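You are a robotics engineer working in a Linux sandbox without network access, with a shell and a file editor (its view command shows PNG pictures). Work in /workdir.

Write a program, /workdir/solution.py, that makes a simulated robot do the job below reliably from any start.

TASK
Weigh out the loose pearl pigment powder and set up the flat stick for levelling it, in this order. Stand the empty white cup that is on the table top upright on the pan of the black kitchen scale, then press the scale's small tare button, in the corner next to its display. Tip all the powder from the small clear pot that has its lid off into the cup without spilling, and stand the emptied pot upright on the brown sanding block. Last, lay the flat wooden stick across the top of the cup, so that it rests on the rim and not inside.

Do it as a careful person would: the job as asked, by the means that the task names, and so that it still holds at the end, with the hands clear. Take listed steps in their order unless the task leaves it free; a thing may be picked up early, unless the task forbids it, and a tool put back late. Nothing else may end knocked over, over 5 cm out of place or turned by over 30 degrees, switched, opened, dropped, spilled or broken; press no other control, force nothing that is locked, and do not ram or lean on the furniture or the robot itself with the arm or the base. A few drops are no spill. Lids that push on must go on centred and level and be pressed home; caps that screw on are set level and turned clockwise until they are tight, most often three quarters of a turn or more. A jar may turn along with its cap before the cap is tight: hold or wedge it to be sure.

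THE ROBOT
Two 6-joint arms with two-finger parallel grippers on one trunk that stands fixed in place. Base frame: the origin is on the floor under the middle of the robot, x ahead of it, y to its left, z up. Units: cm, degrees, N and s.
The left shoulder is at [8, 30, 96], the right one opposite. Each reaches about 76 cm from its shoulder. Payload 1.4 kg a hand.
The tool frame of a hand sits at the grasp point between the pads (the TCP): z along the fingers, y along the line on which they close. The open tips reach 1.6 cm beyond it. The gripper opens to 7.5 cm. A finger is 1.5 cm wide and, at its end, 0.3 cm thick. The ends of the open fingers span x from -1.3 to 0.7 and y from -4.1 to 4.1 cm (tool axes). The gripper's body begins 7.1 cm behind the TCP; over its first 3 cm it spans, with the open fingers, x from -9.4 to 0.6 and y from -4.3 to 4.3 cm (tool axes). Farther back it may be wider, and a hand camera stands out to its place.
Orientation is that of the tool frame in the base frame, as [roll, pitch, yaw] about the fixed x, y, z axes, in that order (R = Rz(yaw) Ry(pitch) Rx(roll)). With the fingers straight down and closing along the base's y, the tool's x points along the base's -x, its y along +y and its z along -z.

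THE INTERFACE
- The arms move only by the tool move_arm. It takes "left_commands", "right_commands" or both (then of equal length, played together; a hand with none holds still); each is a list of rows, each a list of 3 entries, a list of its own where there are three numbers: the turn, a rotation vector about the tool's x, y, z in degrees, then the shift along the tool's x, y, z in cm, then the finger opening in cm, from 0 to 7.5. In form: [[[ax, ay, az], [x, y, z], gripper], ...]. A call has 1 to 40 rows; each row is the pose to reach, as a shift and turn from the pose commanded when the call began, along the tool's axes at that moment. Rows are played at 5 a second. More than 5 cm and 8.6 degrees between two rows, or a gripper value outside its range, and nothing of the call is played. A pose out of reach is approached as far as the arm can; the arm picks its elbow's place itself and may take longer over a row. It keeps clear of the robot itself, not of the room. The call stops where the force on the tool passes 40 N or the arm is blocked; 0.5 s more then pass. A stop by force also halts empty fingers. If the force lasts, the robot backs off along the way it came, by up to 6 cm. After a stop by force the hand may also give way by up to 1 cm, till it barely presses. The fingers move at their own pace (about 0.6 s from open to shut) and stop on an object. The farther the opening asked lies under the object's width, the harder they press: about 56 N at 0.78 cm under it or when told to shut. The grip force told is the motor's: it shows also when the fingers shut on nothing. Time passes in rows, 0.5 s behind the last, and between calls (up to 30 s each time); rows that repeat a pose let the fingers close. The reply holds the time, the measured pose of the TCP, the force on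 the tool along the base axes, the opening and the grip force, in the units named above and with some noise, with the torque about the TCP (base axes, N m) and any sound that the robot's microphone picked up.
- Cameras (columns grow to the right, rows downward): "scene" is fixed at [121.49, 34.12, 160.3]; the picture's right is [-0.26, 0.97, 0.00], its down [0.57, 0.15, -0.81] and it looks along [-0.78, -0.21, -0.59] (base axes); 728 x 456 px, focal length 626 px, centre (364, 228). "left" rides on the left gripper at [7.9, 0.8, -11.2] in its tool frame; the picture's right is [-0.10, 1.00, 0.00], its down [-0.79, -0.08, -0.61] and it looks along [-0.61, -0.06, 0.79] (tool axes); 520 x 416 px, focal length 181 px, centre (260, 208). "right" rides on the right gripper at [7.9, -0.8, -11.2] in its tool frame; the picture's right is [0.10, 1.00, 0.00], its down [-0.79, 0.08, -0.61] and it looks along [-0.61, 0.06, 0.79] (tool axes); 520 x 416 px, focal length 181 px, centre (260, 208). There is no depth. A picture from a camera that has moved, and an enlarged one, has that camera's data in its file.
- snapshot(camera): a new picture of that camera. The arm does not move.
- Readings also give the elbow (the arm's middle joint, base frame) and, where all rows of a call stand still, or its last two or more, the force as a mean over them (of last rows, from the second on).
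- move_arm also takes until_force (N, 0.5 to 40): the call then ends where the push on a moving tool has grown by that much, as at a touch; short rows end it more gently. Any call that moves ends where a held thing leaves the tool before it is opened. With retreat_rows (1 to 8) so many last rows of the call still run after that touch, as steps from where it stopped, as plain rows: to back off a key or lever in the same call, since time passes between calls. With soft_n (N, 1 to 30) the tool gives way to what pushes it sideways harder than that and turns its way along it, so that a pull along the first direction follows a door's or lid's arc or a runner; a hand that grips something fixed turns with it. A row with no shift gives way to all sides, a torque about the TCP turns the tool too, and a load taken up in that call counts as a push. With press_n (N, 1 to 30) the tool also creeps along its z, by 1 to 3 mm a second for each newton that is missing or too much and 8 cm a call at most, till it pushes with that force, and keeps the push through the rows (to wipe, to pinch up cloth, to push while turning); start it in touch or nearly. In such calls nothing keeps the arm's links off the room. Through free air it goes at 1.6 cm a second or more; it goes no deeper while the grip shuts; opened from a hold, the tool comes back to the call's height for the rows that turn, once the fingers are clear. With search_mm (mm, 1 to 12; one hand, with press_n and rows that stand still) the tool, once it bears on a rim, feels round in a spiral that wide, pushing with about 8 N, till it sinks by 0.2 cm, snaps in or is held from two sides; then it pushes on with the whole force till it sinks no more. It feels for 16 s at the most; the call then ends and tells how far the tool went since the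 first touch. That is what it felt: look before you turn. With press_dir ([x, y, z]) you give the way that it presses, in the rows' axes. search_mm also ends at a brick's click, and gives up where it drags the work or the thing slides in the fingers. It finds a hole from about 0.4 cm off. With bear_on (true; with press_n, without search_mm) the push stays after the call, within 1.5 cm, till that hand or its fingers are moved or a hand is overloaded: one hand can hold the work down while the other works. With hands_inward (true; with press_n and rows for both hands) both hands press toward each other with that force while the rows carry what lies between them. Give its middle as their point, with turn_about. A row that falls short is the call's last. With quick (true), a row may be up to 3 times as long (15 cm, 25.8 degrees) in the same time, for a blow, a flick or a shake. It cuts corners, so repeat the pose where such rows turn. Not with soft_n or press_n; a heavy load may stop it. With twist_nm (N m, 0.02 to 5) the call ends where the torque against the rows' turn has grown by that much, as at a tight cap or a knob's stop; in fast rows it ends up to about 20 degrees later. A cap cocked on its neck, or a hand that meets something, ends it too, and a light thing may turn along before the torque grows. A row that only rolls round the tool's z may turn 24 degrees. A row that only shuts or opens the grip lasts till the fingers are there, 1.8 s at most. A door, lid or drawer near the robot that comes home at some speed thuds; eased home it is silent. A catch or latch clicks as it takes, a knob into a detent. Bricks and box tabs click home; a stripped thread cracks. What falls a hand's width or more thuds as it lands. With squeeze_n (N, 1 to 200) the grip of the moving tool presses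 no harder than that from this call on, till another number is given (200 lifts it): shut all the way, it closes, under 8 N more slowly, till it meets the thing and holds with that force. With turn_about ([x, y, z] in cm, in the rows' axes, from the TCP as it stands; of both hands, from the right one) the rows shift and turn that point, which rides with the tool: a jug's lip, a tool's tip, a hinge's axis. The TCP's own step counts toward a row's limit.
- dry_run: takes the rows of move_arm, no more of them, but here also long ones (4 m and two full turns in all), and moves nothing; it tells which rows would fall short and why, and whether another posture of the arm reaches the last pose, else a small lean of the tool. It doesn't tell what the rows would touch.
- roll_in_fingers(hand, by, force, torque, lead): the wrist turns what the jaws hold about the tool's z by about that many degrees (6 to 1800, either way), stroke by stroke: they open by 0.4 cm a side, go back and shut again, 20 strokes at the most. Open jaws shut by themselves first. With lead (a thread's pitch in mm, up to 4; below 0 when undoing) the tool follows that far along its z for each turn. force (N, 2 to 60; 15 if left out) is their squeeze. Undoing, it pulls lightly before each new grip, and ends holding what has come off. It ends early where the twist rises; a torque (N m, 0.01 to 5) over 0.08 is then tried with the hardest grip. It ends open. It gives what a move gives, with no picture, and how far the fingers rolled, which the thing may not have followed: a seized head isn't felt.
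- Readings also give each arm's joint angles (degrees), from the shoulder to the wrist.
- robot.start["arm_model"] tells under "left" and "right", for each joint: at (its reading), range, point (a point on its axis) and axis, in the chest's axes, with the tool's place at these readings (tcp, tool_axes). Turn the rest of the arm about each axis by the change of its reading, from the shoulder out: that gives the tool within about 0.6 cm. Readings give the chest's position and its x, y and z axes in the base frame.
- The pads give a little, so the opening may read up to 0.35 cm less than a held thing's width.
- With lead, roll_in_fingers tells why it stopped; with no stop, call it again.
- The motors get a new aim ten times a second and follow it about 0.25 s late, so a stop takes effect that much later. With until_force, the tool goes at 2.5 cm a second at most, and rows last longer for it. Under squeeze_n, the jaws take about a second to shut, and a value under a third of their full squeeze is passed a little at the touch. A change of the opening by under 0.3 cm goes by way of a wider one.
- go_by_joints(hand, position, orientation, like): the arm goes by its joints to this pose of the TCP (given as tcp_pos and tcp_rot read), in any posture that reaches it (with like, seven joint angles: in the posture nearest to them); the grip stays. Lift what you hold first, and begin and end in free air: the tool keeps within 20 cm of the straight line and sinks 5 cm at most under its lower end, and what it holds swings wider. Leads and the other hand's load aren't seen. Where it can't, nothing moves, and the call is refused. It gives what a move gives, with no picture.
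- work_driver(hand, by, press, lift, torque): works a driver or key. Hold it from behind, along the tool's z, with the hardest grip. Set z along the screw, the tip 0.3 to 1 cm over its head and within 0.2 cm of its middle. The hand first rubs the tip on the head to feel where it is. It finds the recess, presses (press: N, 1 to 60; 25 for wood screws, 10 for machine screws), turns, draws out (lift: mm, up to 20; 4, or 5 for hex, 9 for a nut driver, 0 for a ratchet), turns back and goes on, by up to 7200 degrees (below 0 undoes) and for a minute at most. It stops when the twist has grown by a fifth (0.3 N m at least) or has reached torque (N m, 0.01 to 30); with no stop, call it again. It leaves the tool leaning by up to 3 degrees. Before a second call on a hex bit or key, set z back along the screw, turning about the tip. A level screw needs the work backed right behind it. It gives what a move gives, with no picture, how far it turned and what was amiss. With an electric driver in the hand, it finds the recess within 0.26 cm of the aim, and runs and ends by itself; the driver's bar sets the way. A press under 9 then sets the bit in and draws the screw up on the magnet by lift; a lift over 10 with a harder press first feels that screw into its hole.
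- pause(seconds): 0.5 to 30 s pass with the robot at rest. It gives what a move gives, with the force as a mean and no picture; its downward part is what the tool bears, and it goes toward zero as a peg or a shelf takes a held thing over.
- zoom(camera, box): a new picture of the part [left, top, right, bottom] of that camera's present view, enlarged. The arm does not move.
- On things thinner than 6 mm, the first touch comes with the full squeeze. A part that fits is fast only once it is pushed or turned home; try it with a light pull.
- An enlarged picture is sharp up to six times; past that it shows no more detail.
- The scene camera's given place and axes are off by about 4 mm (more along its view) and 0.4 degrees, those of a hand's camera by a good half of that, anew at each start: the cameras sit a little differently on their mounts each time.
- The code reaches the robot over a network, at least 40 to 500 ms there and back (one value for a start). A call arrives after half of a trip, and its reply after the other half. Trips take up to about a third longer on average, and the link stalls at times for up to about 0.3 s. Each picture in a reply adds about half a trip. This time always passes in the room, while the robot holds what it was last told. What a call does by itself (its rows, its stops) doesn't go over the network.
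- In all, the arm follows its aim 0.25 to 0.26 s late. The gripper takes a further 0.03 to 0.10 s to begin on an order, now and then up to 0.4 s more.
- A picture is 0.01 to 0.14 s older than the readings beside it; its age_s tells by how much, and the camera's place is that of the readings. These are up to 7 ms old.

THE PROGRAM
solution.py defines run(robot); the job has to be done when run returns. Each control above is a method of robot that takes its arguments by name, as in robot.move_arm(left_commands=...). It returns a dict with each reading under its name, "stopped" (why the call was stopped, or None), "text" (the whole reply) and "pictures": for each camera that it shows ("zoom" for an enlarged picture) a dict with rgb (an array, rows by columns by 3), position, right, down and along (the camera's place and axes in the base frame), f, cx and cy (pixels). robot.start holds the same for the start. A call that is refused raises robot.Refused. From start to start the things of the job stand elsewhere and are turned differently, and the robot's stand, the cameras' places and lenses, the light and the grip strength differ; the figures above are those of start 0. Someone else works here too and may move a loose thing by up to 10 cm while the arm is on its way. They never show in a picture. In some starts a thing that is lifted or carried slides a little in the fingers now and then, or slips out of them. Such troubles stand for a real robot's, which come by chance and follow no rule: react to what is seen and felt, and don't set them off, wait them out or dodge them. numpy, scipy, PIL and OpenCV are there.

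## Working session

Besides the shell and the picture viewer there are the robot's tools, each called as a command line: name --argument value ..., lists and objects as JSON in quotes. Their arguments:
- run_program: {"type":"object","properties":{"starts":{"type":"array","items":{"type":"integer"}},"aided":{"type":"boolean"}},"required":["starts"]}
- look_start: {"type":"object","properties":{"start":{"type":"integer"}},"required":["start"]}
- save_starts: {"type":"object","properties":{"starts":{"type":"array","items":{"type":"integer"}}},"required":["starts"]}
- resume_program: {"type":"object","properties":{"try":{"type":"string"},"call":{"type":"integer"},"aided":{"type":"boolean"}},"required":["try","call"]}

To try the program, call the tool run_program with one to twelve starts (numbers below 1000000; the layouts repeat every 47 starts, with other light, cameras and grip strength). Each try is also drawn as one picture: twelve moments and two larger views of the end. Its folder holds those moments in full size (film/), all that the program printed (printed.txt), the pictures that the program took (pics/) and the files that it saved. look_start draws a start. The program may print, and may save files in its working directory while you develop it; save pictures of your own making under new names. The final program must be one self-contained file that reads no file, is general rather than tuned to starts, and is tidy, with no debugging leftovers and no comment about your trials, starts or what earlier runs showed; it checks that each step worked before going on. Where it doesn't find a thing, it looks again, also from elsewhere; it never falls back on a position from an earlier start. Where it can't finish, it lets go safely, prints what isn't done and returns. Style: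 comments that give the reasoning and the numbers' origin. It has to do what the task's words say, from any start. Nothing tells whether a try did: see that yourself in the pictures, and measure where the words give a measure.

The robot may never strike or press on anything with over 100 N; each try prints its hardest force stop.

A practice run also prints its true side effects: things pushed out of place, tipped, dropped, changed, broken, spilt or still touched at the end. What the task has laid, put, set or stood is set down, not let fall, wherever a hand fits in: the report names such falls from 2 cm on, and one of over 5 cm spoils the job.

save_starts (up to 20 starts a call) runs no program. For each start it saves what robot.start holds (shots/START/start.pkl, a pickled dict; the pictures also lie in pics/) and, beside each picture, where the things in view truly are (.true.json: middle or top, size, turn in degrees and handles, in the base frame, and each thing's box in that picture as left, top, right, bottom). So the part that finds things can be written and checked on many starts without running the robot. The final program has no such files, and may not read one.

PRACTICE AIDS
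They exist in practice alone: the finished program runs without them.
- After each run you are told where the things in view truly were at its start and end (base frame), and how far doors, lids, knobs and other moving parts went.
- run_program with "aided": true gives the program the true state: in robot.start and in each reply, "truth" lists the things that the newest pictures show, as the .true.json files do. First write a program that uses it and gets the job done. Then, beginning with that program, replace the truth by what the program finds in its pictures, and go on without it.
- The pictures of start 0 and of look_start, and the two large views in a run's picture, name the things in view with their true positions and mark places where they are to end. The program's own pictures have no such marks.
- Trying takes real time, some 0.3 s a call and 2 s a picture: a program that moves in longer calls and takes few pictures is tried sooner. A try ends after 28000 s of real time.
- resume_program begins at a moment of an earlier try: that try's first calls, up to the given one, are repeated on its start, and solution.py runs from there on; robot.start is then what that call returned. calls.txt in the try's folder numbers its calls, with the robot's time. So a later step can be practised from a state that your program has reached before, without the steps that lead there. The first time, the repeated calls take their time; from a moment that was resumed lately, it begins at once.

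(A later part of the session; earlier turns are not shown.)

```bash
cd /workdir && wc solution.py; sed -n 1,400p solution.py
```

```text
 1788 12157 93530 solution.py
"""Weigh out the pigment: cup on the scale, tare, pour, pot on the block, stick across the cup.

Arm          models each arm, so that poses can be tried out before anything moves.
Calibration  corrects the arms' readings and the cameras' places from the paint spots on the bench.
Eyes         finds things by laying their outlines and colours over the pictures.
plan_...     choose the arm, the grip and the way that are in reach and clear of everything.
Job          does the steps, looks before and after each, and repeats one that has not held.

Units are cm, degrees and N. A pose is a 4 x 4 matrix, in the base frame unless said otherwise.
"""

import cv2
import numpy as np
from scipy.optimize import least_squares
from scipy.spatial.distance import cdist
from scipy.spatial.transform import Rotation

BENCH = 90.0  # height of the bench top
FAR = 87.0  # the strip of bench beyond this x is cluttered with tools, so it counts as a wall
UP = np.array([0.0, 0.0, 1.0])


class Trouble(Exception):
    """A step cannot be finished."""


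class Lost(Exception):
    """The thing is no longer in the fingers."""


class Hindered(Exception):
    """The thing is still held, but its step has to begin again. The arguments name what is missing."""


# ---------------------------------------------------------------------------------------------------- geometry
# Most of these take whole arrays of angles or poses, so that thousands of candidates are rated at once.


def turn(vector):
    """Rotation matrices of rotation vectors."""
    vector = np.asarray(vector, float)
    flat = Rotation.from_rotvec(vector.reshape(-1, 3), degrees=True).as_matrix()
    return flat.reshape(vector.shape + (3,))


def about(axis, angle):
    """Rotation matrices about the coordinate axis 0, 1 or 2."""
    return turn(np.multiply.outer(angle, np.eye(3)[axis]))


def turn_of(matrix):
    """Rotation vectors of rotation matrices or poses."""
    return Rotation.from_matrix(matrix[..., :3, :3]).as_rotvec(degrees=True)


def pose(rotation=np.eye(3), place=(0, 0, 0)):
    place = np.asarray(place, float)
    out = np.zeros(np.broadcast_shapes(rotation.shape[:-2], place.shape[:-1]) + (4, 4))
    out[..., :3, :3], out[..., :3, 3], out[..., 3, 3] = rotation, place, 1
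    return out


def shifted(frame, by):
    return pose(place=by) @ frame


def nudge(x):
    """The pose made of a small turn x[:3] and a shift x[3:6]."""
    return pose(turn(x[:3]), x[3:6])


def apply(frame, points):
    """Points (m, 3) of a frame, or of many frames, in the outer axes."""
    return np.asarray(points, float) @ np.swapaxes(frame[..., :3, :3], -1, -2) + frame[..., None, :3, 3]


def heading(angle):
    """The level unit vector at this angle from x."""
    angle = np.radians(angle)
    return np.stack([np.cos(angle), np.sin(angle), 0 * angle], -1)


def bearing(vector):
    return np.degrees(np.arctan2(vector[..., 1], vector[..., 0]))


def wrap(angle):
    return (angle + 180) % 360 - 180


def grid(*axes):
    """All combinations of these values, one a row."""
    return np.stack(np.meshgrid(*axes, indexing="ij"), -1).reshape(-1, len(axes)).astype(float)


def pointing(yaw, pitch, roll=0.0):
    """Tool axes with the fingers `pitch` degrees from straight down, towards `yaw`."""
    return about(2, yaw) @ about(1, 180 - pitch) @ about(2, roll)


def blend(a, b, n):
    """n poses along the straight line from a (left out) to b."""
    t = np.arange(1, n + 1)[:, None] / n
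    return pose(a[:3, :3] @ turn(t * turn_of(np.linalg.inv(a) @ b)), a[:3, 3] + t * (b - a)[:3, 3])


def line(a, b, step=1.0):
    """The straight way from a to b in steps of `step` cm, or three times as many degrees."""
    size = max(np.linalg.norm((b - a)[:3, 3]), np.linalg.norm(turn_of(np.linalg.inv(a) @ b)) / 3)
    return blend(a, b, int(size / step) + 1)


# -------------------------------------------------------------------------------------------------------- arms

JOINTS = [0, 1, 3, 4, 5, 6]  # of the seven angles in a reading, the third never changes
# Friction keeps each joint about this many degrees behind its command; the loaded shoulder and elbow the most.
SLACK = np.array([0.25, 0.55, 0.45, 0.25, 0.3, 0.3])
MOST_ROWS = 40  # in one call


def hand_balls(gap):
    """The hand as balls (x, y, z, radius) in the tool frame, after the robot's description.

    The fingers are wedges that grow from their tips at z = 1.6 to the body at z = -7.1. Behind them come the
    body, the wrist, and the stalk that carries the camera on the +x side.
    """
    balls = []
    for z, back, thick in [(1.3, -0.6, 0.5), (0.5, -1.2, 0.6), (-0.5, -2.0, 0.9), (-2, -3.2, 1.6),
                           (-3.8, -5.3, 2.4), (-5.8, -9.2, 3.0)]:
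        r = thick / 2
        for x in np.linspace(0.7 - r, back + r, int((0.7 - back) / (1.6 * r + 0.3)) + 1):
            balls += [(x, side * (gap / 2 + r), z, r) for side in (-1, 1)]
    balls += [(x, y, -8.4, 1.7) for x in (-0.9, -4.4, -7.9) for y in (-3, 0, 3)]
    balls += [(-4.4, 0, z, 3.1) for z in (-11, -14, -17)]
    balls += [(x, 0, -12.2, 1.0) for x in (0, 2, 4, 6)]
    balls += [(8.6, y, -12.1, 1.8) for y in (-0.8, 0.8)]
    return np.array(balls)


class Arm:
    """One arm. `q` stands for its six joint readings; poses are true ones, with the calibration applied."""

    def __init__(self, robot, side):
        self.robot, self.side, self.reply = robot, side, robot.start
        self.out = 1 if side == "left" else -1
        self.grip, self.slack = 7.5, np.zeros(6)
        # Set by the calibration: the joints' zero errors, their give under load, and how the arm sits on the
        # trunk and the camera on the hand.
        self.offset, self.sag, self.footing, self.mount = np.zeros(6), np.zeros(6), np.eye(4), np.eye(4)
        self.rise = 0.0  # what is left of the height error, as seen at the place of work
        model, chest = robot.start["arm_model"][side], np.array(robot.start["chest position"])
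        self.low, self.high = np.array(model["range"])[JOINTS].T
        self.zero = np.array(model["at"])[JOINTS]
        self.points = np.array(model["point"])[JOINTS] + chest
        self.axes = np.array(model["axis"])[JOINTS]
        tool = pose(Rotation.from_matrix(np.transpose(model["tool_axes"])).as_matrix(), model["tcp"] + chest)
        # Restate the model for the posture in which all axes lie along the base's; `inverse` builds on that.
        upright = np.array([0, 0, 0, 0, 90.0, 0])
        links = self.links(upright)
        self.tool = links[-1] @ tool
        self.points = np.array([apply(f, [p])[0] for f, p in zip(links, self.points)])
        self.axes = np.round([f[:3, :3] @ a for f, a in zip(links, self.axes)])
        self.zero = upright
        self.base = self.points[0]
        self.wrist = np.array([self.points[5, 0], self.base[1], self.points[4, 2]])

    def links(self, q):
        """How each link has moved from the model's posture."""
        frame, out = np.eye(4), []
        for j, (point, axis) in enumerate(zip(self.points, self.axes)):
            rotation = turn(np.multiply.outer(q[..., j] - self.zero[j], axis))
            frame = frame @ pose(rotation, point - rotation @ point)
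            out.append(frame)
        return out

    def forward(self, q):
        """The tool's pose as the robot reads it."""
        return self.links(q)[-1] @ self.tool

    def inverse(self, frame):
        """(Joint angles for a pose as read, how far the arm is short of its full stretch).

        The first joint swings an upright plane, the next three bend in it (complex numbers here), and the
        last two turn the hand about the wrist point.
        """
        hand = frame @ np.linalg.inv(self.tool)
        wrist = apply(hand, [self.wrist])[..., 0, :] - self.base
        swing = bearing(wrist)
        lean, yaw, roll = Rotation.from_matrix(about(2, -swing) @ hand[..., :3, :3]).as_euler("YXZ").T
        chain = np.diff(np.vstack([self.points[:4], self.wrist]), axis=0)
        foot, upper, fore, last = chain[:, 2] + 1j * chain[:, 0]
        w = wrist[..., 2] + 1j * np.hypot(wrist[..., 0], wrist[..., 1]) - foot - last * np.exp(1j * lean)
        cosine = (abs(w) ** 2 - abs(upper) ** 2 - abs(fore) ** 2) / (2 * abs(upper * fore))
        elbow = np.arccos(np.clip(cosine, -1, 1)) - np.angle(fore / upper)
        shoulder = np.angle(w / (upper + fore * np.exp(1j * elbow)))
        q = np.degrees(np.stack([np.radians(swing) * self.axes[0, 2], shoulder, elbow, lean - shoulder - elbow,
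                                 yaw * self.axes[4, 0], roll * self.axes[5, 2]], -1))
        q[..., 3] = wrap(q[..., 3])
        return q + self.zero, abs(upper) + abs(fore) - abs(w)

    def levers(self, q):
        """The lever of the hand's weight about each joint; a soft joint gives in proportion to it."""
        links = self.links(q)
        centre = apply(links[-1] @ self.tool, [(-4.4, 0, -10)])[..., 0, :]  # middle of the gripper's body
        return np.stack([(np.cross(centre - apply(f, [p])[..., 0, :], -UP) * (f[..., :3, :3] @ a)).sum(-1)
                         for f, p, a in zip(links, self.points, self.axes)], -1)

    def true_pose(self, q):
        return shifted(self.footing @ self.forward(q + self.offset + self.sag * self.levers(q)), self.rise * UP)

    def true_angles(self, frames):
        """As `inverse`, for true poses."""
        return self.inverse(np.linalg.inv(self.footing) @ shifted(frames, -self.rise * UP))

    def readings_for(self, frames):
        q = self.true_angles(frames)[0] - self.offset
        return q - self.sag * self.levers(q)

    def ease(self, frames):
        """Room left to the reach, in cm. 3 degrees to a joint's end count as 1 cm, after a margin of 2."""
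        q, spare = self.true_angles(frames)
        q = q - self.offset
        return np.minimum(spare, (np.minimum(q - self.low, self.high - q).min(-1) - 2) / 3)

    def balls(self, frames, gap):
        """Hand, forearm (8 cm thick) and wrist motors at these tool poses, as (centres, radii)."""
        links = self.footing @ self.links(self.true_angles(frames)[0])
        elbow, knuckle = self.points[2], self.points[3]
        hand = hand_balls(gap)
        parts = [apply(frames, hand[:, :3]),
                 apply(links[2], np.linspace(elbow, knuckle, 5)),
                 apply(links[3], [self.points[4] + (-1.5, 0, 0), self.points[4] + (-0.5, 0, -4.5)])]
        return np.concatenate(parts, -2), np.r_[hand[:, 3], [4.0] * 5, 3.7, 3.7]

    def body(self):
        """The whole arm as it stands, as balls (x, y, z, radius) a little larger than life, to mask it."""
        centres, radii = self.balls(self.now, self.gap)
        elbow, knuckle = centres[-7], centres[-3]
        limbs = np.concatenate([np.linspace(self.base, elbow, 10), np.linspace(elbow, knuckle, 10)])
        return np.c_[np.concatenate([centres, limbs]), np.r_[radii + 0.35, [5.0] * 20]]

    @property
    def q(self):
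        """The angles come rounded to 0.1 degrees, so they are reckoned from the finer reading of the tool."""
        rotation = Rotation.from_euler("xyz", self.reply[self.side + "_tcp_rot"], degrees=True).as_matrix()
        fine = self.inverse(pose(rotation, self.reply[self.side + "_tcp_pos"]))[0]
        rounded = np.array(self.reply[self.side + "_joint angles"])[JOINTS]
        return fine if abs(fine - rounded).max() < 0.3 else rounded

    @property
    def now(self):
        return self.true_pose(self.q)

    @property
    def gap(self):
        return self.reply[self.side + "_finger_gap"]

    def rows(self, joints):
        """The present aim and the poses to command for these joint readings, each led by the friction's slack."""
        here = self.q
        rows = [self.forward(here + self.slack)]
        for goal in joints:
            # Near full stretch a short step of the hand whips the elbow round, which sets a soft arm swinging.
            pace = np.interp(min(here[2], goal[2]), [40, 75], [1.5, 8])
            for q in np.linspace(here, goal, int(abs(goal[2] - here[2]) / pace) + 2)[1:]:
                self.slack = np.clip(self.slack + q - here, -SLACK, SLACK)
                rows.extend(line(rows[-1], self.forward(q + self.slack), 2.7))  # 8.1 degrees; 8.6 are allowed
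                here = q
        return np.array(rows)

    def follow(self, frames):
        return play({self: self.readings_for(np.asarray(frames))})

    def go(self, *goals, step=1.0, within=None):
        """Along straight lines through these poses at `step` cm a row, to `within` cm of the last if given."""
        done = self.follow(np.concatenate([line(a, b, step) for a, b in zip((self.now,) + goals, goals)]))
        return done and (within is None or self.settle(goals[-1], within))

    def settle(self, goal, within):
        """Make up for what the tool has come to rest off its goal; False if stopped.

        Each try adds to the command. Friction swallows under 2 cm in all, so a hand that lags by more is
        bearing on something, and is relieved.
        """
        lags = [(goal - self.now)[:3, 3]]
        while len(lags) <= 3 and np.linalg.norm(lags[-1]) > within:
            if not self.follow([goal]):
                return False
            lags.append((goal - self.now)[:3, 3])
        return np.linalg.norm(sum(lags)) < 2 or self.go(shifted(self.now, -sum(lags[1:])))

    def fingers(self, opening, rows, squeeze=200, steps=1):
        """Move the fingers in `steps` rows and wait `rows` more for them. A squeeze of 200 N means no limit."""
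        openings = list(np.linspace(self.gap, opening, steps + 1)[1:].clip(0, 7.5)) + [opening] * rows
        self.grip = opening
        commands = [[[0, 0, 0], [0, 0, 0], float(g)] for g in openings]
        self.reply = self.robot.move_arm(**{self.side + "_commands": commands}, squeeze_n=squeeze)

    def polar(self, swing, distance, height, pitch, yaw, roll):
        """A tool pose given round the arm's base."""
        place = self.base + distance * heading(swing)
        place[2] = height
        return pose(pointing(swing + yaw, pitch, roll), place)


def play(moves):
    """Play joint readings on one arm or on both; False if the robot stopped short."""
    rows = {arm: arm.rows(joints) for arm, joints in moves.items()}
    count = max(len(r) for r in rows.values())
    for k in range(1, count, MOST_ROWS):
        commands = {}
        for arm, r in rows.items():
            poses = r[np.minimum(np.arange(k - 1, min(k + MOST_ROWS, count)), len(r) - 1)]
            commands[arm.side + "_commands"] = [[turn_of(s).tolist(), s[:3, 3].tolist(), float(arm.grip)]
                                                for s in np.linalg.inv(poses[0]) @ poses[1:]]
        reply = arm.robot.move_arm(**commands)
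        for arm in moves:
            arm.reply = reply
            arm.slack = arm.slack * (not reply["stopped"])  # after a stop the command is the measured pose
        if reply["stopped"]:
            return False
    return True


# ---------------------------------------------------------------------------------------------------- pictures

NOTHING = 1e3  # the depth of a pixel that nothing hides


class View:
    """A picture with the best known pose of its camera (x right, y down, z along).

    `correct` turns the camera's pose as given into that pose; `holder` is the arm that carries the camera.
    """

    def __init__(self, picture, correct, arms, holder=None):
        self.arm, self.raw, self.shape = holder, picture["rgb"], picture["rgb"].shape[:2]
        axes = np.transpose([picture[k] for k in ("right", "down", "along")])
        self.given = pose(Rotation.from_matrix(axes).as_matrix(), picture["position"])
        self.frame, self.correct = correct(self.given), correct
        f, cx, cy = picture["f"], picture["cx"] - 0.5, picture["cy"] - 0.5  # OpenCV counts from a pixel's middle
        self.lens = np.array([[f, 0, cx], [0, f, cy], [0, 0, 1]])
        # Exposure and colour cast vary. The palest part of a picture is the white bench, so that is set to 1.
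        sample = self.raw[::4, ::4].reshape(-1, 3)
        palest = sample[sample[:, 2] >= np.percentile(sample[:, 2], 85)]
        self.white = np.float32(np.median(palest, axis=0).clip(20))
        self.depth = self.arms_depth = self.depth_of(np.concatenate([arm.body() for arm in arms]))
        self.maps = {}

    @property
    def colour(self):
        return self.raw / self.white

    @property
    def rgb(self):
        return np.uint8((200 * self.colour).clip(0, 255))

    @property
    def eye(self):
        return self.frame[:3, 3]

    @property
    def hidden(self):
        return self.depth < NOTHING

    def project(self, points, frame=None):
        """(Pixels, depths); points behind the camera land far outside the picture."""
        frame = self.frame if frame is None else frame
        p = (points - frame[:3, 3]) @ (frame[:3, :3] @ self.lens.T)
        depth = np.maximum(p[..., 2], 0.5)
        return np.where(p[..., 2:] > 0.5, p[..., :2] / depth[..., None], -1e4), depth

    def rays(self, pixels):
        pixels = np.concatenate([pixels, np.ones(np.shape(pixels)[:-1] + (1,))], -1)
        return pixels @ (self.frame[:3, :3] @ np.linalg.inv(self.lens)).T

    def on_bench(self, pixels):
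        rays = self.rays(pixels)
        return self.eye + rays * ((BENCH - self.eye[2]) / rays[..., 2:])

    def depth_of(self, balls):
        """For each pixel, the depth from which on these balls (x, y, z, radius) hide things."""
        pixels, depths = self.project(balls[:, :3])
        out = np.full(self.shape, NOTHING, np.float32)
        for k in np.argsort(-depths):
            if depths[k] > balls[k, 3] + 0.5 and abs(pixels[k]).max() < 5e3:
                size = int(self.lens[0, 0] * balls[k, 3] / depths[k])
                # 0.8 cm deeper than it is, so that a ball does not hide what merely touches it.
                cv2.circle(out, pixels[k].astype(int).tolist(), size, depths[k] + 0.8, -1)
        return out

    def cover(self, things):
        """Mark what the arms and these things hide. Balls of 0.7 cm close the gaps in a grid of 1 cm."""
        points = np.concatenate([np.zeros((0, 3))] + [apply(thing.frame, thing.solid()) for thing in things])
        self.depth = np.minimum(self.arms_depth, self.depth_of(np.c_[points, np.full(len(points), 0.7)]))

    def sees(self, points):
        """The pixels of these points, and whether they are in the picture and not hidden."""
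        pixels, depth = self.project(points)
        pixels = np.float32(pixels)
```

```bash
cd /workdir && sed -n 401,800p solution.py
```

```text
        return pixels, cv2.remap(self.depth, pixels, None, cv2.INTER_NEAREST) > depth

    def edges(self, blur):
        """Edge directions as vectors at twice their angle, so that light and dark sides count alike.

        A white cup on a white bench has faint edges, so all that stand out from the grain get about the length
        1. Shadows and shading are told from edges by being just as steep in a much softer copy.
        """
        if blur not in self.maps:
            sigma = max(0.7, blur / 4)
            planes = cv2.split(np.sqrt(self.colour))
            square, soft = (sum((cv2.Sobel(plane, -1, 0, 1) - 1j * cv2.Sobel(plane, -1, 1, 0)) ** 2
                                for plane in (cv2.GaussianBlur(plane, (0, 0), s) for plane in planes))
                            for s in (sigma, 3 * sigma + 1))
            power = abs(square)
            sharp = (power - 1.5 * abs(soft)).clip(0)
            grain = 3 * float(np.percentile(power[::3, ::3], 35)) + 0.002
            crest = cv2.dilate(sharp, np.ones((3, 3)))
            unit = square / (power + 1e-9) * sharp / (0.7 * sharp + 0.3 * crest + grain)
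            field = cv2.GaussianBlur(np.float32(np.dstack([unit.real, unit.imag])), (0, 0), blur) * blur ** 0.7
            self.maps[blur] = field / np.linalg.norm(field, axis=2, keepdims=True).clip(1)
        return self.maps[blur]

    def paint(self, name, per_cm):
        """How far, from 0 to 1, each pixel is "dark", "pale", "warm" (wood, cork, yellow) or on a dark "line".

        The bench has lightness 1 and warmth 0. Each limit is a ramp, so that glare or shade costs only a little.
        """
        size = 2 * int(0.3 * per_cm + 1) + 1 if name == "line" else 0  # twice the width of the pot's black ring
        if (name, size) not in self.maps:
            red, _, blue = np.moveaxis(cv2.GaussianBlur(self.colour, (0, 0), 0.55), 2, 0) + 0.02
            warmth, light = 1 - blue / red, np.maximum(red, blue)
            if name == "line":
                around = cv2.morphologyEx(light, cv2.MORPH_CLOSE, np.ones((size, size)))
                ramps = [(0.95 - light / around) / 0.25, (0.6 - light) / 0.15]
            else:
                burnt = np.clip(self.raw[..., 0] / 13 - 18, 0, 1)  # red stops at about 250, which hides some warmth
                ramps = {"dark": [(0.55 - light) / 0.2, (0.45 - warmth) / 0.15],
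                         "pale": [(light - 0.25) / 0.15, (0.22 - abs(warmth)) / 0.08],
                         "warm": [(light - 0.25) / 0.1, (warmth - 0.1) / 0.1 + burnt]}[name]
            self.maps[name, size] = np.float32(np.prod(np.clip(ramps, 0, 1), axis=0))
        return self.maps[name, size]


def mosaic(plain, tiles):
    """The detail of four quarter zooms, by rows, on the colours of the plain picture.

    Each zoom has its own exposure, and one that is mostly dark background burns out the light things in it.
    """
    rgb = cv2.resize(np.float32(plain["rgb"]), [2 * n for n in tiles[0]["rgb"].shape[1::-1]])
    for part, tile in zip([part for half in np.vsplit(rgb, 2) for part in np.hsplit(half, 2)], tiles):
        sharp = np.float32(tile["rgb"]) + 1
        part[:] = sharp * cv2.GaussianBlur(part, (0, 0), 4) / cv2.GaussianBlur(sharp, (0, 0), 4)
    return dict(tiles[0], rgb=rgb)


# ------------------------------------------------------------------------------------------------- calibration
# The hands are 2 to 6 degrees off their readings, which makes centimetres at the fingertips. The paint spots
# on the bench serve as a target: the scene camera maps them, and each hand picture that is matched to this map
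# tells where that hand truly is.


def speckles(rgb, size):
    """How much darker each pixel is than its surroundings; brown and yellow spots are darkest in blue."""
    blue = cv2.GaussianBlur(rgb[..., 2], (0, 0), 0.6)
    return np.clip(1 - blue / (cv2.medianBlur(blue, size) + 1.0), -0.05, 0.3).astype(np.float32)


def bare_bench(rgb, valid, size, margin):
    """The pixels that lie well inside light and nearly colourless areas."""
    smooth = cv2.medianBlur(rgb, size).astype(np.float32)
    value = smooth.max(2)
    pale = valid & (value > 0.55 * np.percentile(value[valid], 85)) & (value - smooth.min(2) < 0.22 * value)
    return cv2.erode(pale.astype(np.uint8), np.ones((margin, margin))) > 0


def peak_offset(before, at, after):
    """Where the parabola through three neighbouring values has its top."""
    return 0.5 * (before - after) / (before - 2 * at + after - 1e-9)


class BenchMap:
    """A plan of the spots, rows along x and columns along y, over all of the bench that the hands can see."""

    CORNER, SIZE = np.array([25.0, -85.0, BENCH]), (1130, 600)
    CELL = 0.15  # about one pixel of a hand camera at 30 cm

    def __init__(self, view):
        self.source = view.frame
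        warp, flags = self.homography(view), cv2.INTER_LINEAR | cv2.WARP_INVERSE_MAP
        flat = cv2.warpPerspective(view.rgb, warp, self.SIZE, flags=flags, borderMode=cv2.BORDER_REPLICATE)
        seen = cv2.warpPerspective(np.float32(~view.hidden), warp, self.SIZE, flags=flags) > 0.5
        self.valid = bare_bench(flat, seen, 21, 13)
        self.spots = speckles(flat, 25) * self.valid
        # The bench's near edge: the first row with some bench in it, less the margin that `bare_bench` cut off.
        self.front = self.CORNER[0] + self.CELL * np.argmax(self.valid.mean(1) > 0.15) - 1.5

    def homography(self, view):
        """From the plan's pixels to the picture's."""
        plan = np.column_stack([(0, self.CELL, 0), (self.CELL, 0, 0), self.CORNER - view.eye])
        return view.lens @ view.frame[:3, :3].T @ plan

    def scores(self, view, spots, reach, half, blur):
        """Pixels where spots are expected, and how well the patch round each fits at every shift within `reach`."""
        size, warp = view.shape[::-1], self.homography(view)
        doubled = np.array([[2, 0, 0.5], [0, 2, 0.5], [0, 0, 1]]) @ warp  # drawn large and shrunk, against aliasing
        drawn = cv2.resize(cv2.warpPerspective(self.spots, doubled, (2 * size[0], 2 * size[1])), size,
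                           interpolation=cv2.INTER_AREA)
        rays = view.rays(np.indices(size).T)
        valid = cv2.warpPerspective(np.uint8(self.valid), warp, size, flags=cv2.INTER_NEAREST) > 0
        valid &= (rays[..., 2] < -0.22 * np.linalg.norm(rays, axis=2)) & ~view.hidden  # grazing rays smear spots
        expected = cv2.GaussianBlur(drawn * valid, (0, 0), blur)
        seen = np.pad(cv2.GaussianBlur(spots, (0, 0), blur), reach)
        seen += np.random.default_rng(0).normal(0, 0.002, seen.shape).astype(np.float32)  # blank patches score 0
        valid[:half], valid[-half:], valid[:, :half], valid[:, -half:] = 0, 0, 0, 0
        corners = cv2.goodFeaturesToTrack(expected, 160, 0.01, 10, mask=np.uint8(valid), blockSize=7)
        corners = np.zeros((0, 2), int) if corners is None else corners.reshape(-1, 2).astype(int)
        maps = [cv2.matchTemplate(seen[v - half:v + half + 2 * reach + 1, u - half:u + half + 2 * reach + 1],
                                  expected[v - half:v + half + 1, u - half:u + half + 1], cv2.TM_CCOEFF_NORMED)
                for u, v in corners]
        return corners, np.array(maps)

    def align_roughly(self, view, spots):
        """Turn view.frame by the turn under 10 degrees (40 pixels) on which most patches agree."""
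        corners, maps = self.scores(view, spots, 40, 20, 1.6)
        if len(corners):
            votes = np.clip([cv2.dilate(m, np.ones((5, 5))) - 0.3 for m in maps], 0, 1) ** 2
            turns = grid(*[np.arange(-9.6, 10, 0.8)] * 3)
            turns = turn(turns[np.linalg.norm(turns, axis=1) < 10])
            p = view.rays(corners) @ view.frame[:3, :3] @ turns @ view.lens.T
            at = np.round(p[..., :2] / p[..., 2:] - corners + 40).astype(int)
            inside, at = ((at >= 0) & (at <= 80)).all(2), at.clip(0, 80)
            total = (votes[np.arange(len(corners)), at[..., 1], at[..., 0]] * inside).sum(1)
            view.frame = view.frame @ pose(turns[total.argmax()])

    def match(self, view, rough):
        """(Spots of the map, the pixels that show them), or None; moves view.frame to fit."""
        downward = (view.rays(np.indices(view.shape[::-1]).T)[..., 2] < -0.1) & ~view.hidden
        if downward.mean() < 0.05:
            return None
        spots, expected_eye = speckles(view.rgb, 19) * bare_bench(view.rgb, downward, 15, 9), view.eye
        if rough:
            self.align_roughly(view, spots)
        for reach, half, blur in [(8, 14, 1.0), (3, 12, 0.7), (2, 12, 0.7)]:
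            points, pixels = [], []
            for corner, m in zip(*self.scores(view, spots, reach, half, blur)):
                v, u = np.unravel_index(m.argmax(), m.shape)
                if m[v, u] > 0.55 and min(u, v) > 0 and max(u, v) < 2 * reach:
                    fine = u + peak_offset(*m[v, u - 1:u + 2]), v + peak_offset(*m[v - 1:v + 2, u])
                    points.append(view.on_bench(corner))
                    pixels.append(corner + fine - reach)
            if len(points) < 10:  # too few to outvote a false match in a pose of six unknowns
                return None
            points, pixels = np.array(points), np.array(pixels)

            def misfit(x):
                frame = view.frame @ nudge(x)
                return np.r_[(view.project(points, frame)[0] - pixels).ravel(), (frame[:3, 3] - expected_eye) / 2]

            fit = least_squares(misfit, np.zeros(6), loss="cauchy", f_scale=1.0 if reach > 4 else 0.4)
            view.frame = view.frame @ nudge(fit.x)
        good = np.linalg.norm(fit.fun[:-3].reshape(-1, 2), axis=1) < 0.8  # a true match is good to under a pixel
        return (points[good], pixels[good]) if good.sum() >= 10 and good.mean() > 0.6 else None


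class Calibration:
    """The errors of the scene camera and of both arms, fitted to all matched hand pictures so far."""

    # How large each error is likely to be, after the robot's description.
    SCENE = [0.4, 0.4, 0.4, 0.4, 0.4, 0.8]  # 0.4 degrees and 4 mm, more along its view
    ARM = [0.4, 0.6, 0.5, 2.5, 1.5, 2.5,  # the joints' zeros, in degrees; mostly in the light wrist
           0.001, 0.008, 0.01, 0.04, 0.1, 0.01,  # their give, in degrees per cm of lever
           0.5, 0.3, 0.01, 1.0, 0.3, 0.2,  # the footing: forward, it offsets 2.5 degrees of wrist over 24 cm
           0.2, 0.2, 0.2, 0.15, 0.15, 0.3]  # the camera's seat: half of the scene camera's error

    def __init__(self, arms):
        self.arms, self.map, self.records, self.scene = arms, None, [], np.eye(4)
        self.spread = np.array(self.SCENE + self.ARM * len(arms))
        self.x = np.zeros(len(self.spread))

    def adopt(self, x):
        x = x * self.spread
        self.scene = nudge(x[:6])
        for arm, part in zip(self.arms, x[6:].reshape(len(self.arms), -1)):
            arm.offset, arm.sag, arm.mount, arm.rise = part[:6], part[6:12], nudge(part[18:]), 0.0
            arm.footing = pose(place=arm.base) @ nudge(part[12:18]) @ pose(place=-arm.base)

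    def count(self, arm):
        return sum(record["arm"] is arm for record in self.records)

    def add(self, arm, view):
        """Keep a hand's picture for the fit; False if it cannot be matched to the bench."""
        q, believed = arm.q, view.frame
        matched = self.map.match(view, rough=self.count(arm) < 4)
        found, view.frame = view.frame, believed
        if matched is None:
            return False
        points, pixels = matched
        # A picture weighs by how firmly its spots, each good to 0.4 pixels, fix the camera's pose; but never as
        # better than 0.12 degrees and 0.7 mm, since the joints have some play that no model follows.
        base = view.project(points, found)[0]
        slope = np.transpose([(view.project(points, found @ nudge(d))[0] - base).ravel() / 0.01
                              for d in 0.01 * np.eye(6)])
        doubt = 0.4 ** 2 * np.linalg.inv(slope.T @ slope) + np.diag([0.12] * 3 + [0.07] * 3) ** 2
        source = self.map.source
        self.records.append({"arm": arm, "q": q, "view": view, "seat": np.linalg.inv(arm.forward(q)) @ view.given,
                             "rays": (points - source[:3, 3]) @ source[:3, :3], "pixels": pixels,
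                             "weights": np.linalg.inv(np.linalg.cholesky(doubt)) @ np.linalg.pinv(slope)})
        return True

    def misfits(self, x):
        self.adopt(x)
        scene, out = self.map.source @ self.scene, []
        for arm in self.arms:
            records = [r for r in self.records if r["arm"] is arm]
            tools = arm.true_pose(np.array([r["q"] for r in records])) if records else []
            for record, tool in zip(records, tools):
                rays = record["rays"] @ scene[:3, :3].T
                points = scene[:3, 3] + rays * ((BENCH - scene[2, 3]) / rays[:, 2:])
                pixels = record["view"].project(points, tool @ record["seat"] @ arm.mount)[0]
                out.append(record["weights"] @ (pixels - record["pixels"]).ravel())
        return np.concatenate(out + [x])

    def solve(self):
        fit = least_squares(self.misfits, self.x, loss="soft_l1", f_scale=2.0, ftol=1e-3)
        self.x = fit.x
        self.adopt(self.x)


# ------------------------------------------------------------------------------------------------------ things

# Half length, half width and height. A thing's own frame sits in the middle of its foot, x along its length.
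# The two paint tins carry the pot and the stick; the lid is the pot's and is only to be avoided.
SIZES = {"cup": (4.4, 4.4, 9.5), "pot": (2.8, 2.8, 4.4), "tin": (5.4, 5.4, 11.8), "lid": (2.75, 2.75, 1.1),
         "block": (5.5, 3.1, 3.0), "stick": (10.0, 1.25, 0.2), "scale": (11.0, 8.5, 1.8)}
ROUND = ("cup", "pot", "tin", "lid")
TAPER = {"cup": 0.155}  # cm of radius per cm of height
LYING = 95  # tilt of a fallen pot: its neck is narrower than its foot, so the mouth dips
PAN, BUTTON, DISPLAY = (1.8, 0, 1.8), (-8.6, -5.5, 2.1), (-8.5, 0, 1.8)  # in the scale's frame
RESTS_ON = {"cup": ("scale",), "pot": ("tin", "block", "scale"), "stick": ("tin", "cup", "scale", "block")}

# Scores of `likeness`. A thing in plain sight gets 0.3 to 0.5, and wrong places get 0 or less. The clear pot
# shows little but its black ring and the glossy scale mirrors the lamps, so less is asked of these two.
ENOUGH = {"cup": 0.22, "pot": 0.03, "tin": 0.2, "lid": 0.25, "block": 0.18, "stick": 0.22, "scale": 0.17}
SURE = 0.2  # asked of any thing at an unexpected place, when only one camera has seen it there
RAISED = 0.12  # one camera cannot tell "on a tin" from "on the bench behind it"; this favours the former


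class Thing:
    def __init__(self, kind, frame, score=1.0):
        self.kind, self.frame, self.score = kind, frame, score
        self.size = SIZES[kind]

    def at(self, point):
        return apply(self.frame, [point])[0]

    @property
    def foot(self):
        return self.frame[:3, 3]

    @property
    def top(self):
        return self.at(self.size[2] * UP)

    @property
    def yaw(self):
        return bearing(self.frame[:3, 0])

    @property
    def lies(self):
        return self.frame[2, 2] < 0.5

    def turned_like(self, other):
        """The same thing with its axes, as far as its symmetry allows, along those of another."""
        by = bearing(other.frame[:3, 0] @ self.frame[:3, :3])
        by = by if self.kind in ROUND else 180 * round(by / 180)
        return Thing(self.kind, self.frame @ pose(about(2, by)), self.score)

    def shift_from(self, other):
        """How far its ends lie from another's."""
        return max(np.linalg.norm(self.at((x, 0, 0)) - other.at((x, 0, 0))) for x in (-self.size[0], self.size[0]))

    def distance(self, points):
        """From these points to its surface; below 0 inside."""
        local = (points - self.foot) @ self.frame[:3, :3]
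        length, width, height = self.size
        if self.kind in ROUND:
            taper = TAPER.get(self.kind, 0) * np.clip(height - local[..., 2], 0, height)
            side = np.hypot(local[..., 0], local[..., 1]) - length + taper
        else:
            x, y = abs(local[..., 0]) - length, abs(local[..., 1]) - width
            side = np.hypot(x.clip(0), y.clip(0)) + np.maximum(x, y).clip(max=0)
        rise = abs(local[..., 2] - height / 2) - height / 2
        return np.hypot(side.clip(0), rise.clip(0)) + np.maximum(side, rise).clip(max=0)

    def solid(self, step=1.0):
        """Points all through the thing, about `step` apart, in its own frame."""
        length, width, height = self.size
        spans = (-length, length), (-width, width), (0, height)
        points = grid(*[np.linspace(a, b, int((b - a) / step) + 2) for a, b in spans])
        return points[self.distance(apply(self.frame, points)) < 0.2 * step]


def strokes(points):
    """The pieces (..., n, 2, 3) of a line through the points."""
    return np.stack([points[..., :-1, :], points[..., 1:, :]], -2)


def rounded(length, width, corner, z, n, centre=(0, 0)):
    """A rectangle with round corners, as n strokes of one length."""
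    outward = heading(np.arange(2.5, 360, 5))
    points = corner * outward + np.sign(outward) * (length - corner, width - corner, 0) + (*centre, z)
    points = np.vstack([points, points[:1]])
    way = np.r_[0, np.linalg.norm(np.diff(points, axis=0), axis=1).cumsum()]
    return strokes(np.transpose([np.interp(np.linspace(0, way[-1], n + 1), way, c) for c in points.T]))


def looks(kind, eyes):
    """What a thing shows to cameras at these places of its frame: its edges, and (colour, share, points).

    A share over 0 asks for that colour at the points, one under 0 for its absence. The figures are the radii
    and heights of the things' rims, steps and markings, and the numbers of strokes to draw them with.
    """
    length, width, height = SIZES[kind]
    taper = TAPER.get(kind, 0)
    facing, away, above = bearing(eyes)[:, None], np.hypot(eyes[:, :1], eyes[:, 1:2]), eyes[:, 2:]

    def wall(radius, z, across, whole=False):
        """Points of a round wall; `across` runs from -1 to 1 between its two outlines, or all round."""
        half = np.degrees(np.arccos(np.clip((radius + taper * (above - z)) / away, -0.9, 0.9)))
        angle = facing + across * np.where(whole, 180, half)
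        return np.asarray(radius)[..., None] * heading(angle) + np.asarray(z)[..., None] * UP

    def ring(radius, z, n, whole=False):
        return strokes(wall(radius, z, np.linspace(-1, 1, n + 1), whole))

    def end(radius, z, n):
        """The outline of a round end: its far half if the end faces the camera, else its near half."""
        far = (above - z) * (z - height / 2) > 0
        return strokes(radius * heading(facing + 180 * far + np.linspace(-80, 80, n + 1)) + z * UP)

    def sides(low, high, n):
        radius, z = np.linspace(low, high, n + 1).T
        return np.concatenate([strokes(wall(radius, z, side)) for side in (-1, 1)], 1)

    def circle(radius, z, n):
        return rounded(radius, radius, radius, z, n)[:, 0]

    def border(by, z, n):
        return rounded(length + by, width + by, width / 2, z, n)[:, 0]

    if kind == "cup":  # white, with a rolled rim and a step in its wall
        across, z = grid(np.linspace(-0.7, 0.7, 5), [2, 4, 6, 8.5]).T
        edges = [ring(4.28, 9.42, 36, above > 9.42), ring(3.8, 6.15, 10), ring(2.85, 0.1, 8),
                 sides((2.9, 0.4), (3.65, 5.8), 5), sides((3.85, 6.4), (4.15, 9.1), 3)]
        paints = [("pale", 0.4, wall(2.8 + taper * z, z, across)),
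                  ("pale", 0.3, wall(3.6, 9.0, np.linspace(-1, 1, 16), above > 9.0))]
    elif kind == "pot":  # clear, with a black ring below its neck whose far half shows from 13 degrees above
        whole = above > 3.22 + 0.23 * away
        edges = [ring(2.65, 3.22, 28, whole), end(2.45, 4.4, 12), end(2.6, 0.12, 12),
                 sides((2.78, 0.7), (2.78, 2.4), 3)]
        band = wall(2.65, 3.22, np.linspace(-1, 1, 30), whole)
        paints = [("dark", 0.4, band), ("line", 0.4, band)]
    elif kind == "tin":  # with a yellow band round the top of its label
        edges = [ring(5.3, height, 28, above > height), ring(5.35, 0.2, 14), sides((5.3, 1), (5.3, 11), 7)]
        paints = [("warm", 0.5, wall(5.3, 10.5, np.linspace(-0.8, 0.8, 12))),
                  ("warm", -0.5, wall(5.3, 5, np.linspace(-0.8, 0.8, 6)))]
    elif kind == "lid":
        edges = [ring(2.7, height, 20, True), ring(2.75, 0, 10)]
        paints = [("dark", 0.5, circle(1.8, height, 8)), ("dark", -0.5, circle(4, 0.5, 12))]
    elif kind == "block":  # its top, and the lower edges of the sides that face the camera
        top = rounded(length, width, 0.3, height, 36)
        outward = np.cross(top[:, 1] - top[:, 0], UP)
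        near = (eyes @ outward.T > (top[:, 0] * outward).sum(1))[..., None, None]
        edges = [np.broadcast_to(top, (len(eyes),) + top.shape), top - near * (height - 0.15) * UP]
        paints = [("warm", 0.7, grid(np.linspace(-4.8, 4.8, 5), [-2.4, 0, 2.4], [height])),
                  ("warm", -0.7, border(3.0, 1.5, 16))]
    elif kind == "stick":
        edges = [rounded(length, width, width, 0.1, 60)]
        paints = [("warm", 0.7, grid(np.linspace(-9.2, 9.2, 9), [-0.6, 0.6], [0.1])),
                  ("warm", -0.4, border(0.9, 0.1, 20))]
    else:  # the scale's black top, its pale display and its button
        edges = [rounded(length, width, 2.0, height, 48), rounded(1.22, 3.02, 0.01, height, 24, DISPLAY[:2]),
                 rounded(0.85, 0.85, 0.85, 2.05, 10, BUTTON[:2])]
        paints = [("dark", 0.6, grid(np.linspace(-10, 10, 5), np.linspace(-7.5, 7.5, 4), [height])),
                  ("dark", -0.6, border(2.5, 0.9, 20)), ("pale", 0.2, DISPLAY + grid([0], [-2.4, 2.4], [0]))]
    return np.concatenate(edges, -3), paints


def likeness(kind, frames, views, coarse=0.1, colours=True):
    """(How well the views show such a thing at each pose, how many whole outlines' worth of it is in sight).

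    The score is the mean agreement of its strokes with the pictures' edges, less the shares of the colours
    that are wrong. `coarse` is the misfit, in cm, that still counts as agreement.
    """
    sums, counts = 0, 0
    for view in views:
        eyes = ((view.eye - frames[:, :3, 3])[:, None] @ frames[:, :3, :3])[:, 0]
        distance = np.linalg.norm(eyes, axis=1)
        per_cm = view.lens[0, 0] / np.median(distance)
```

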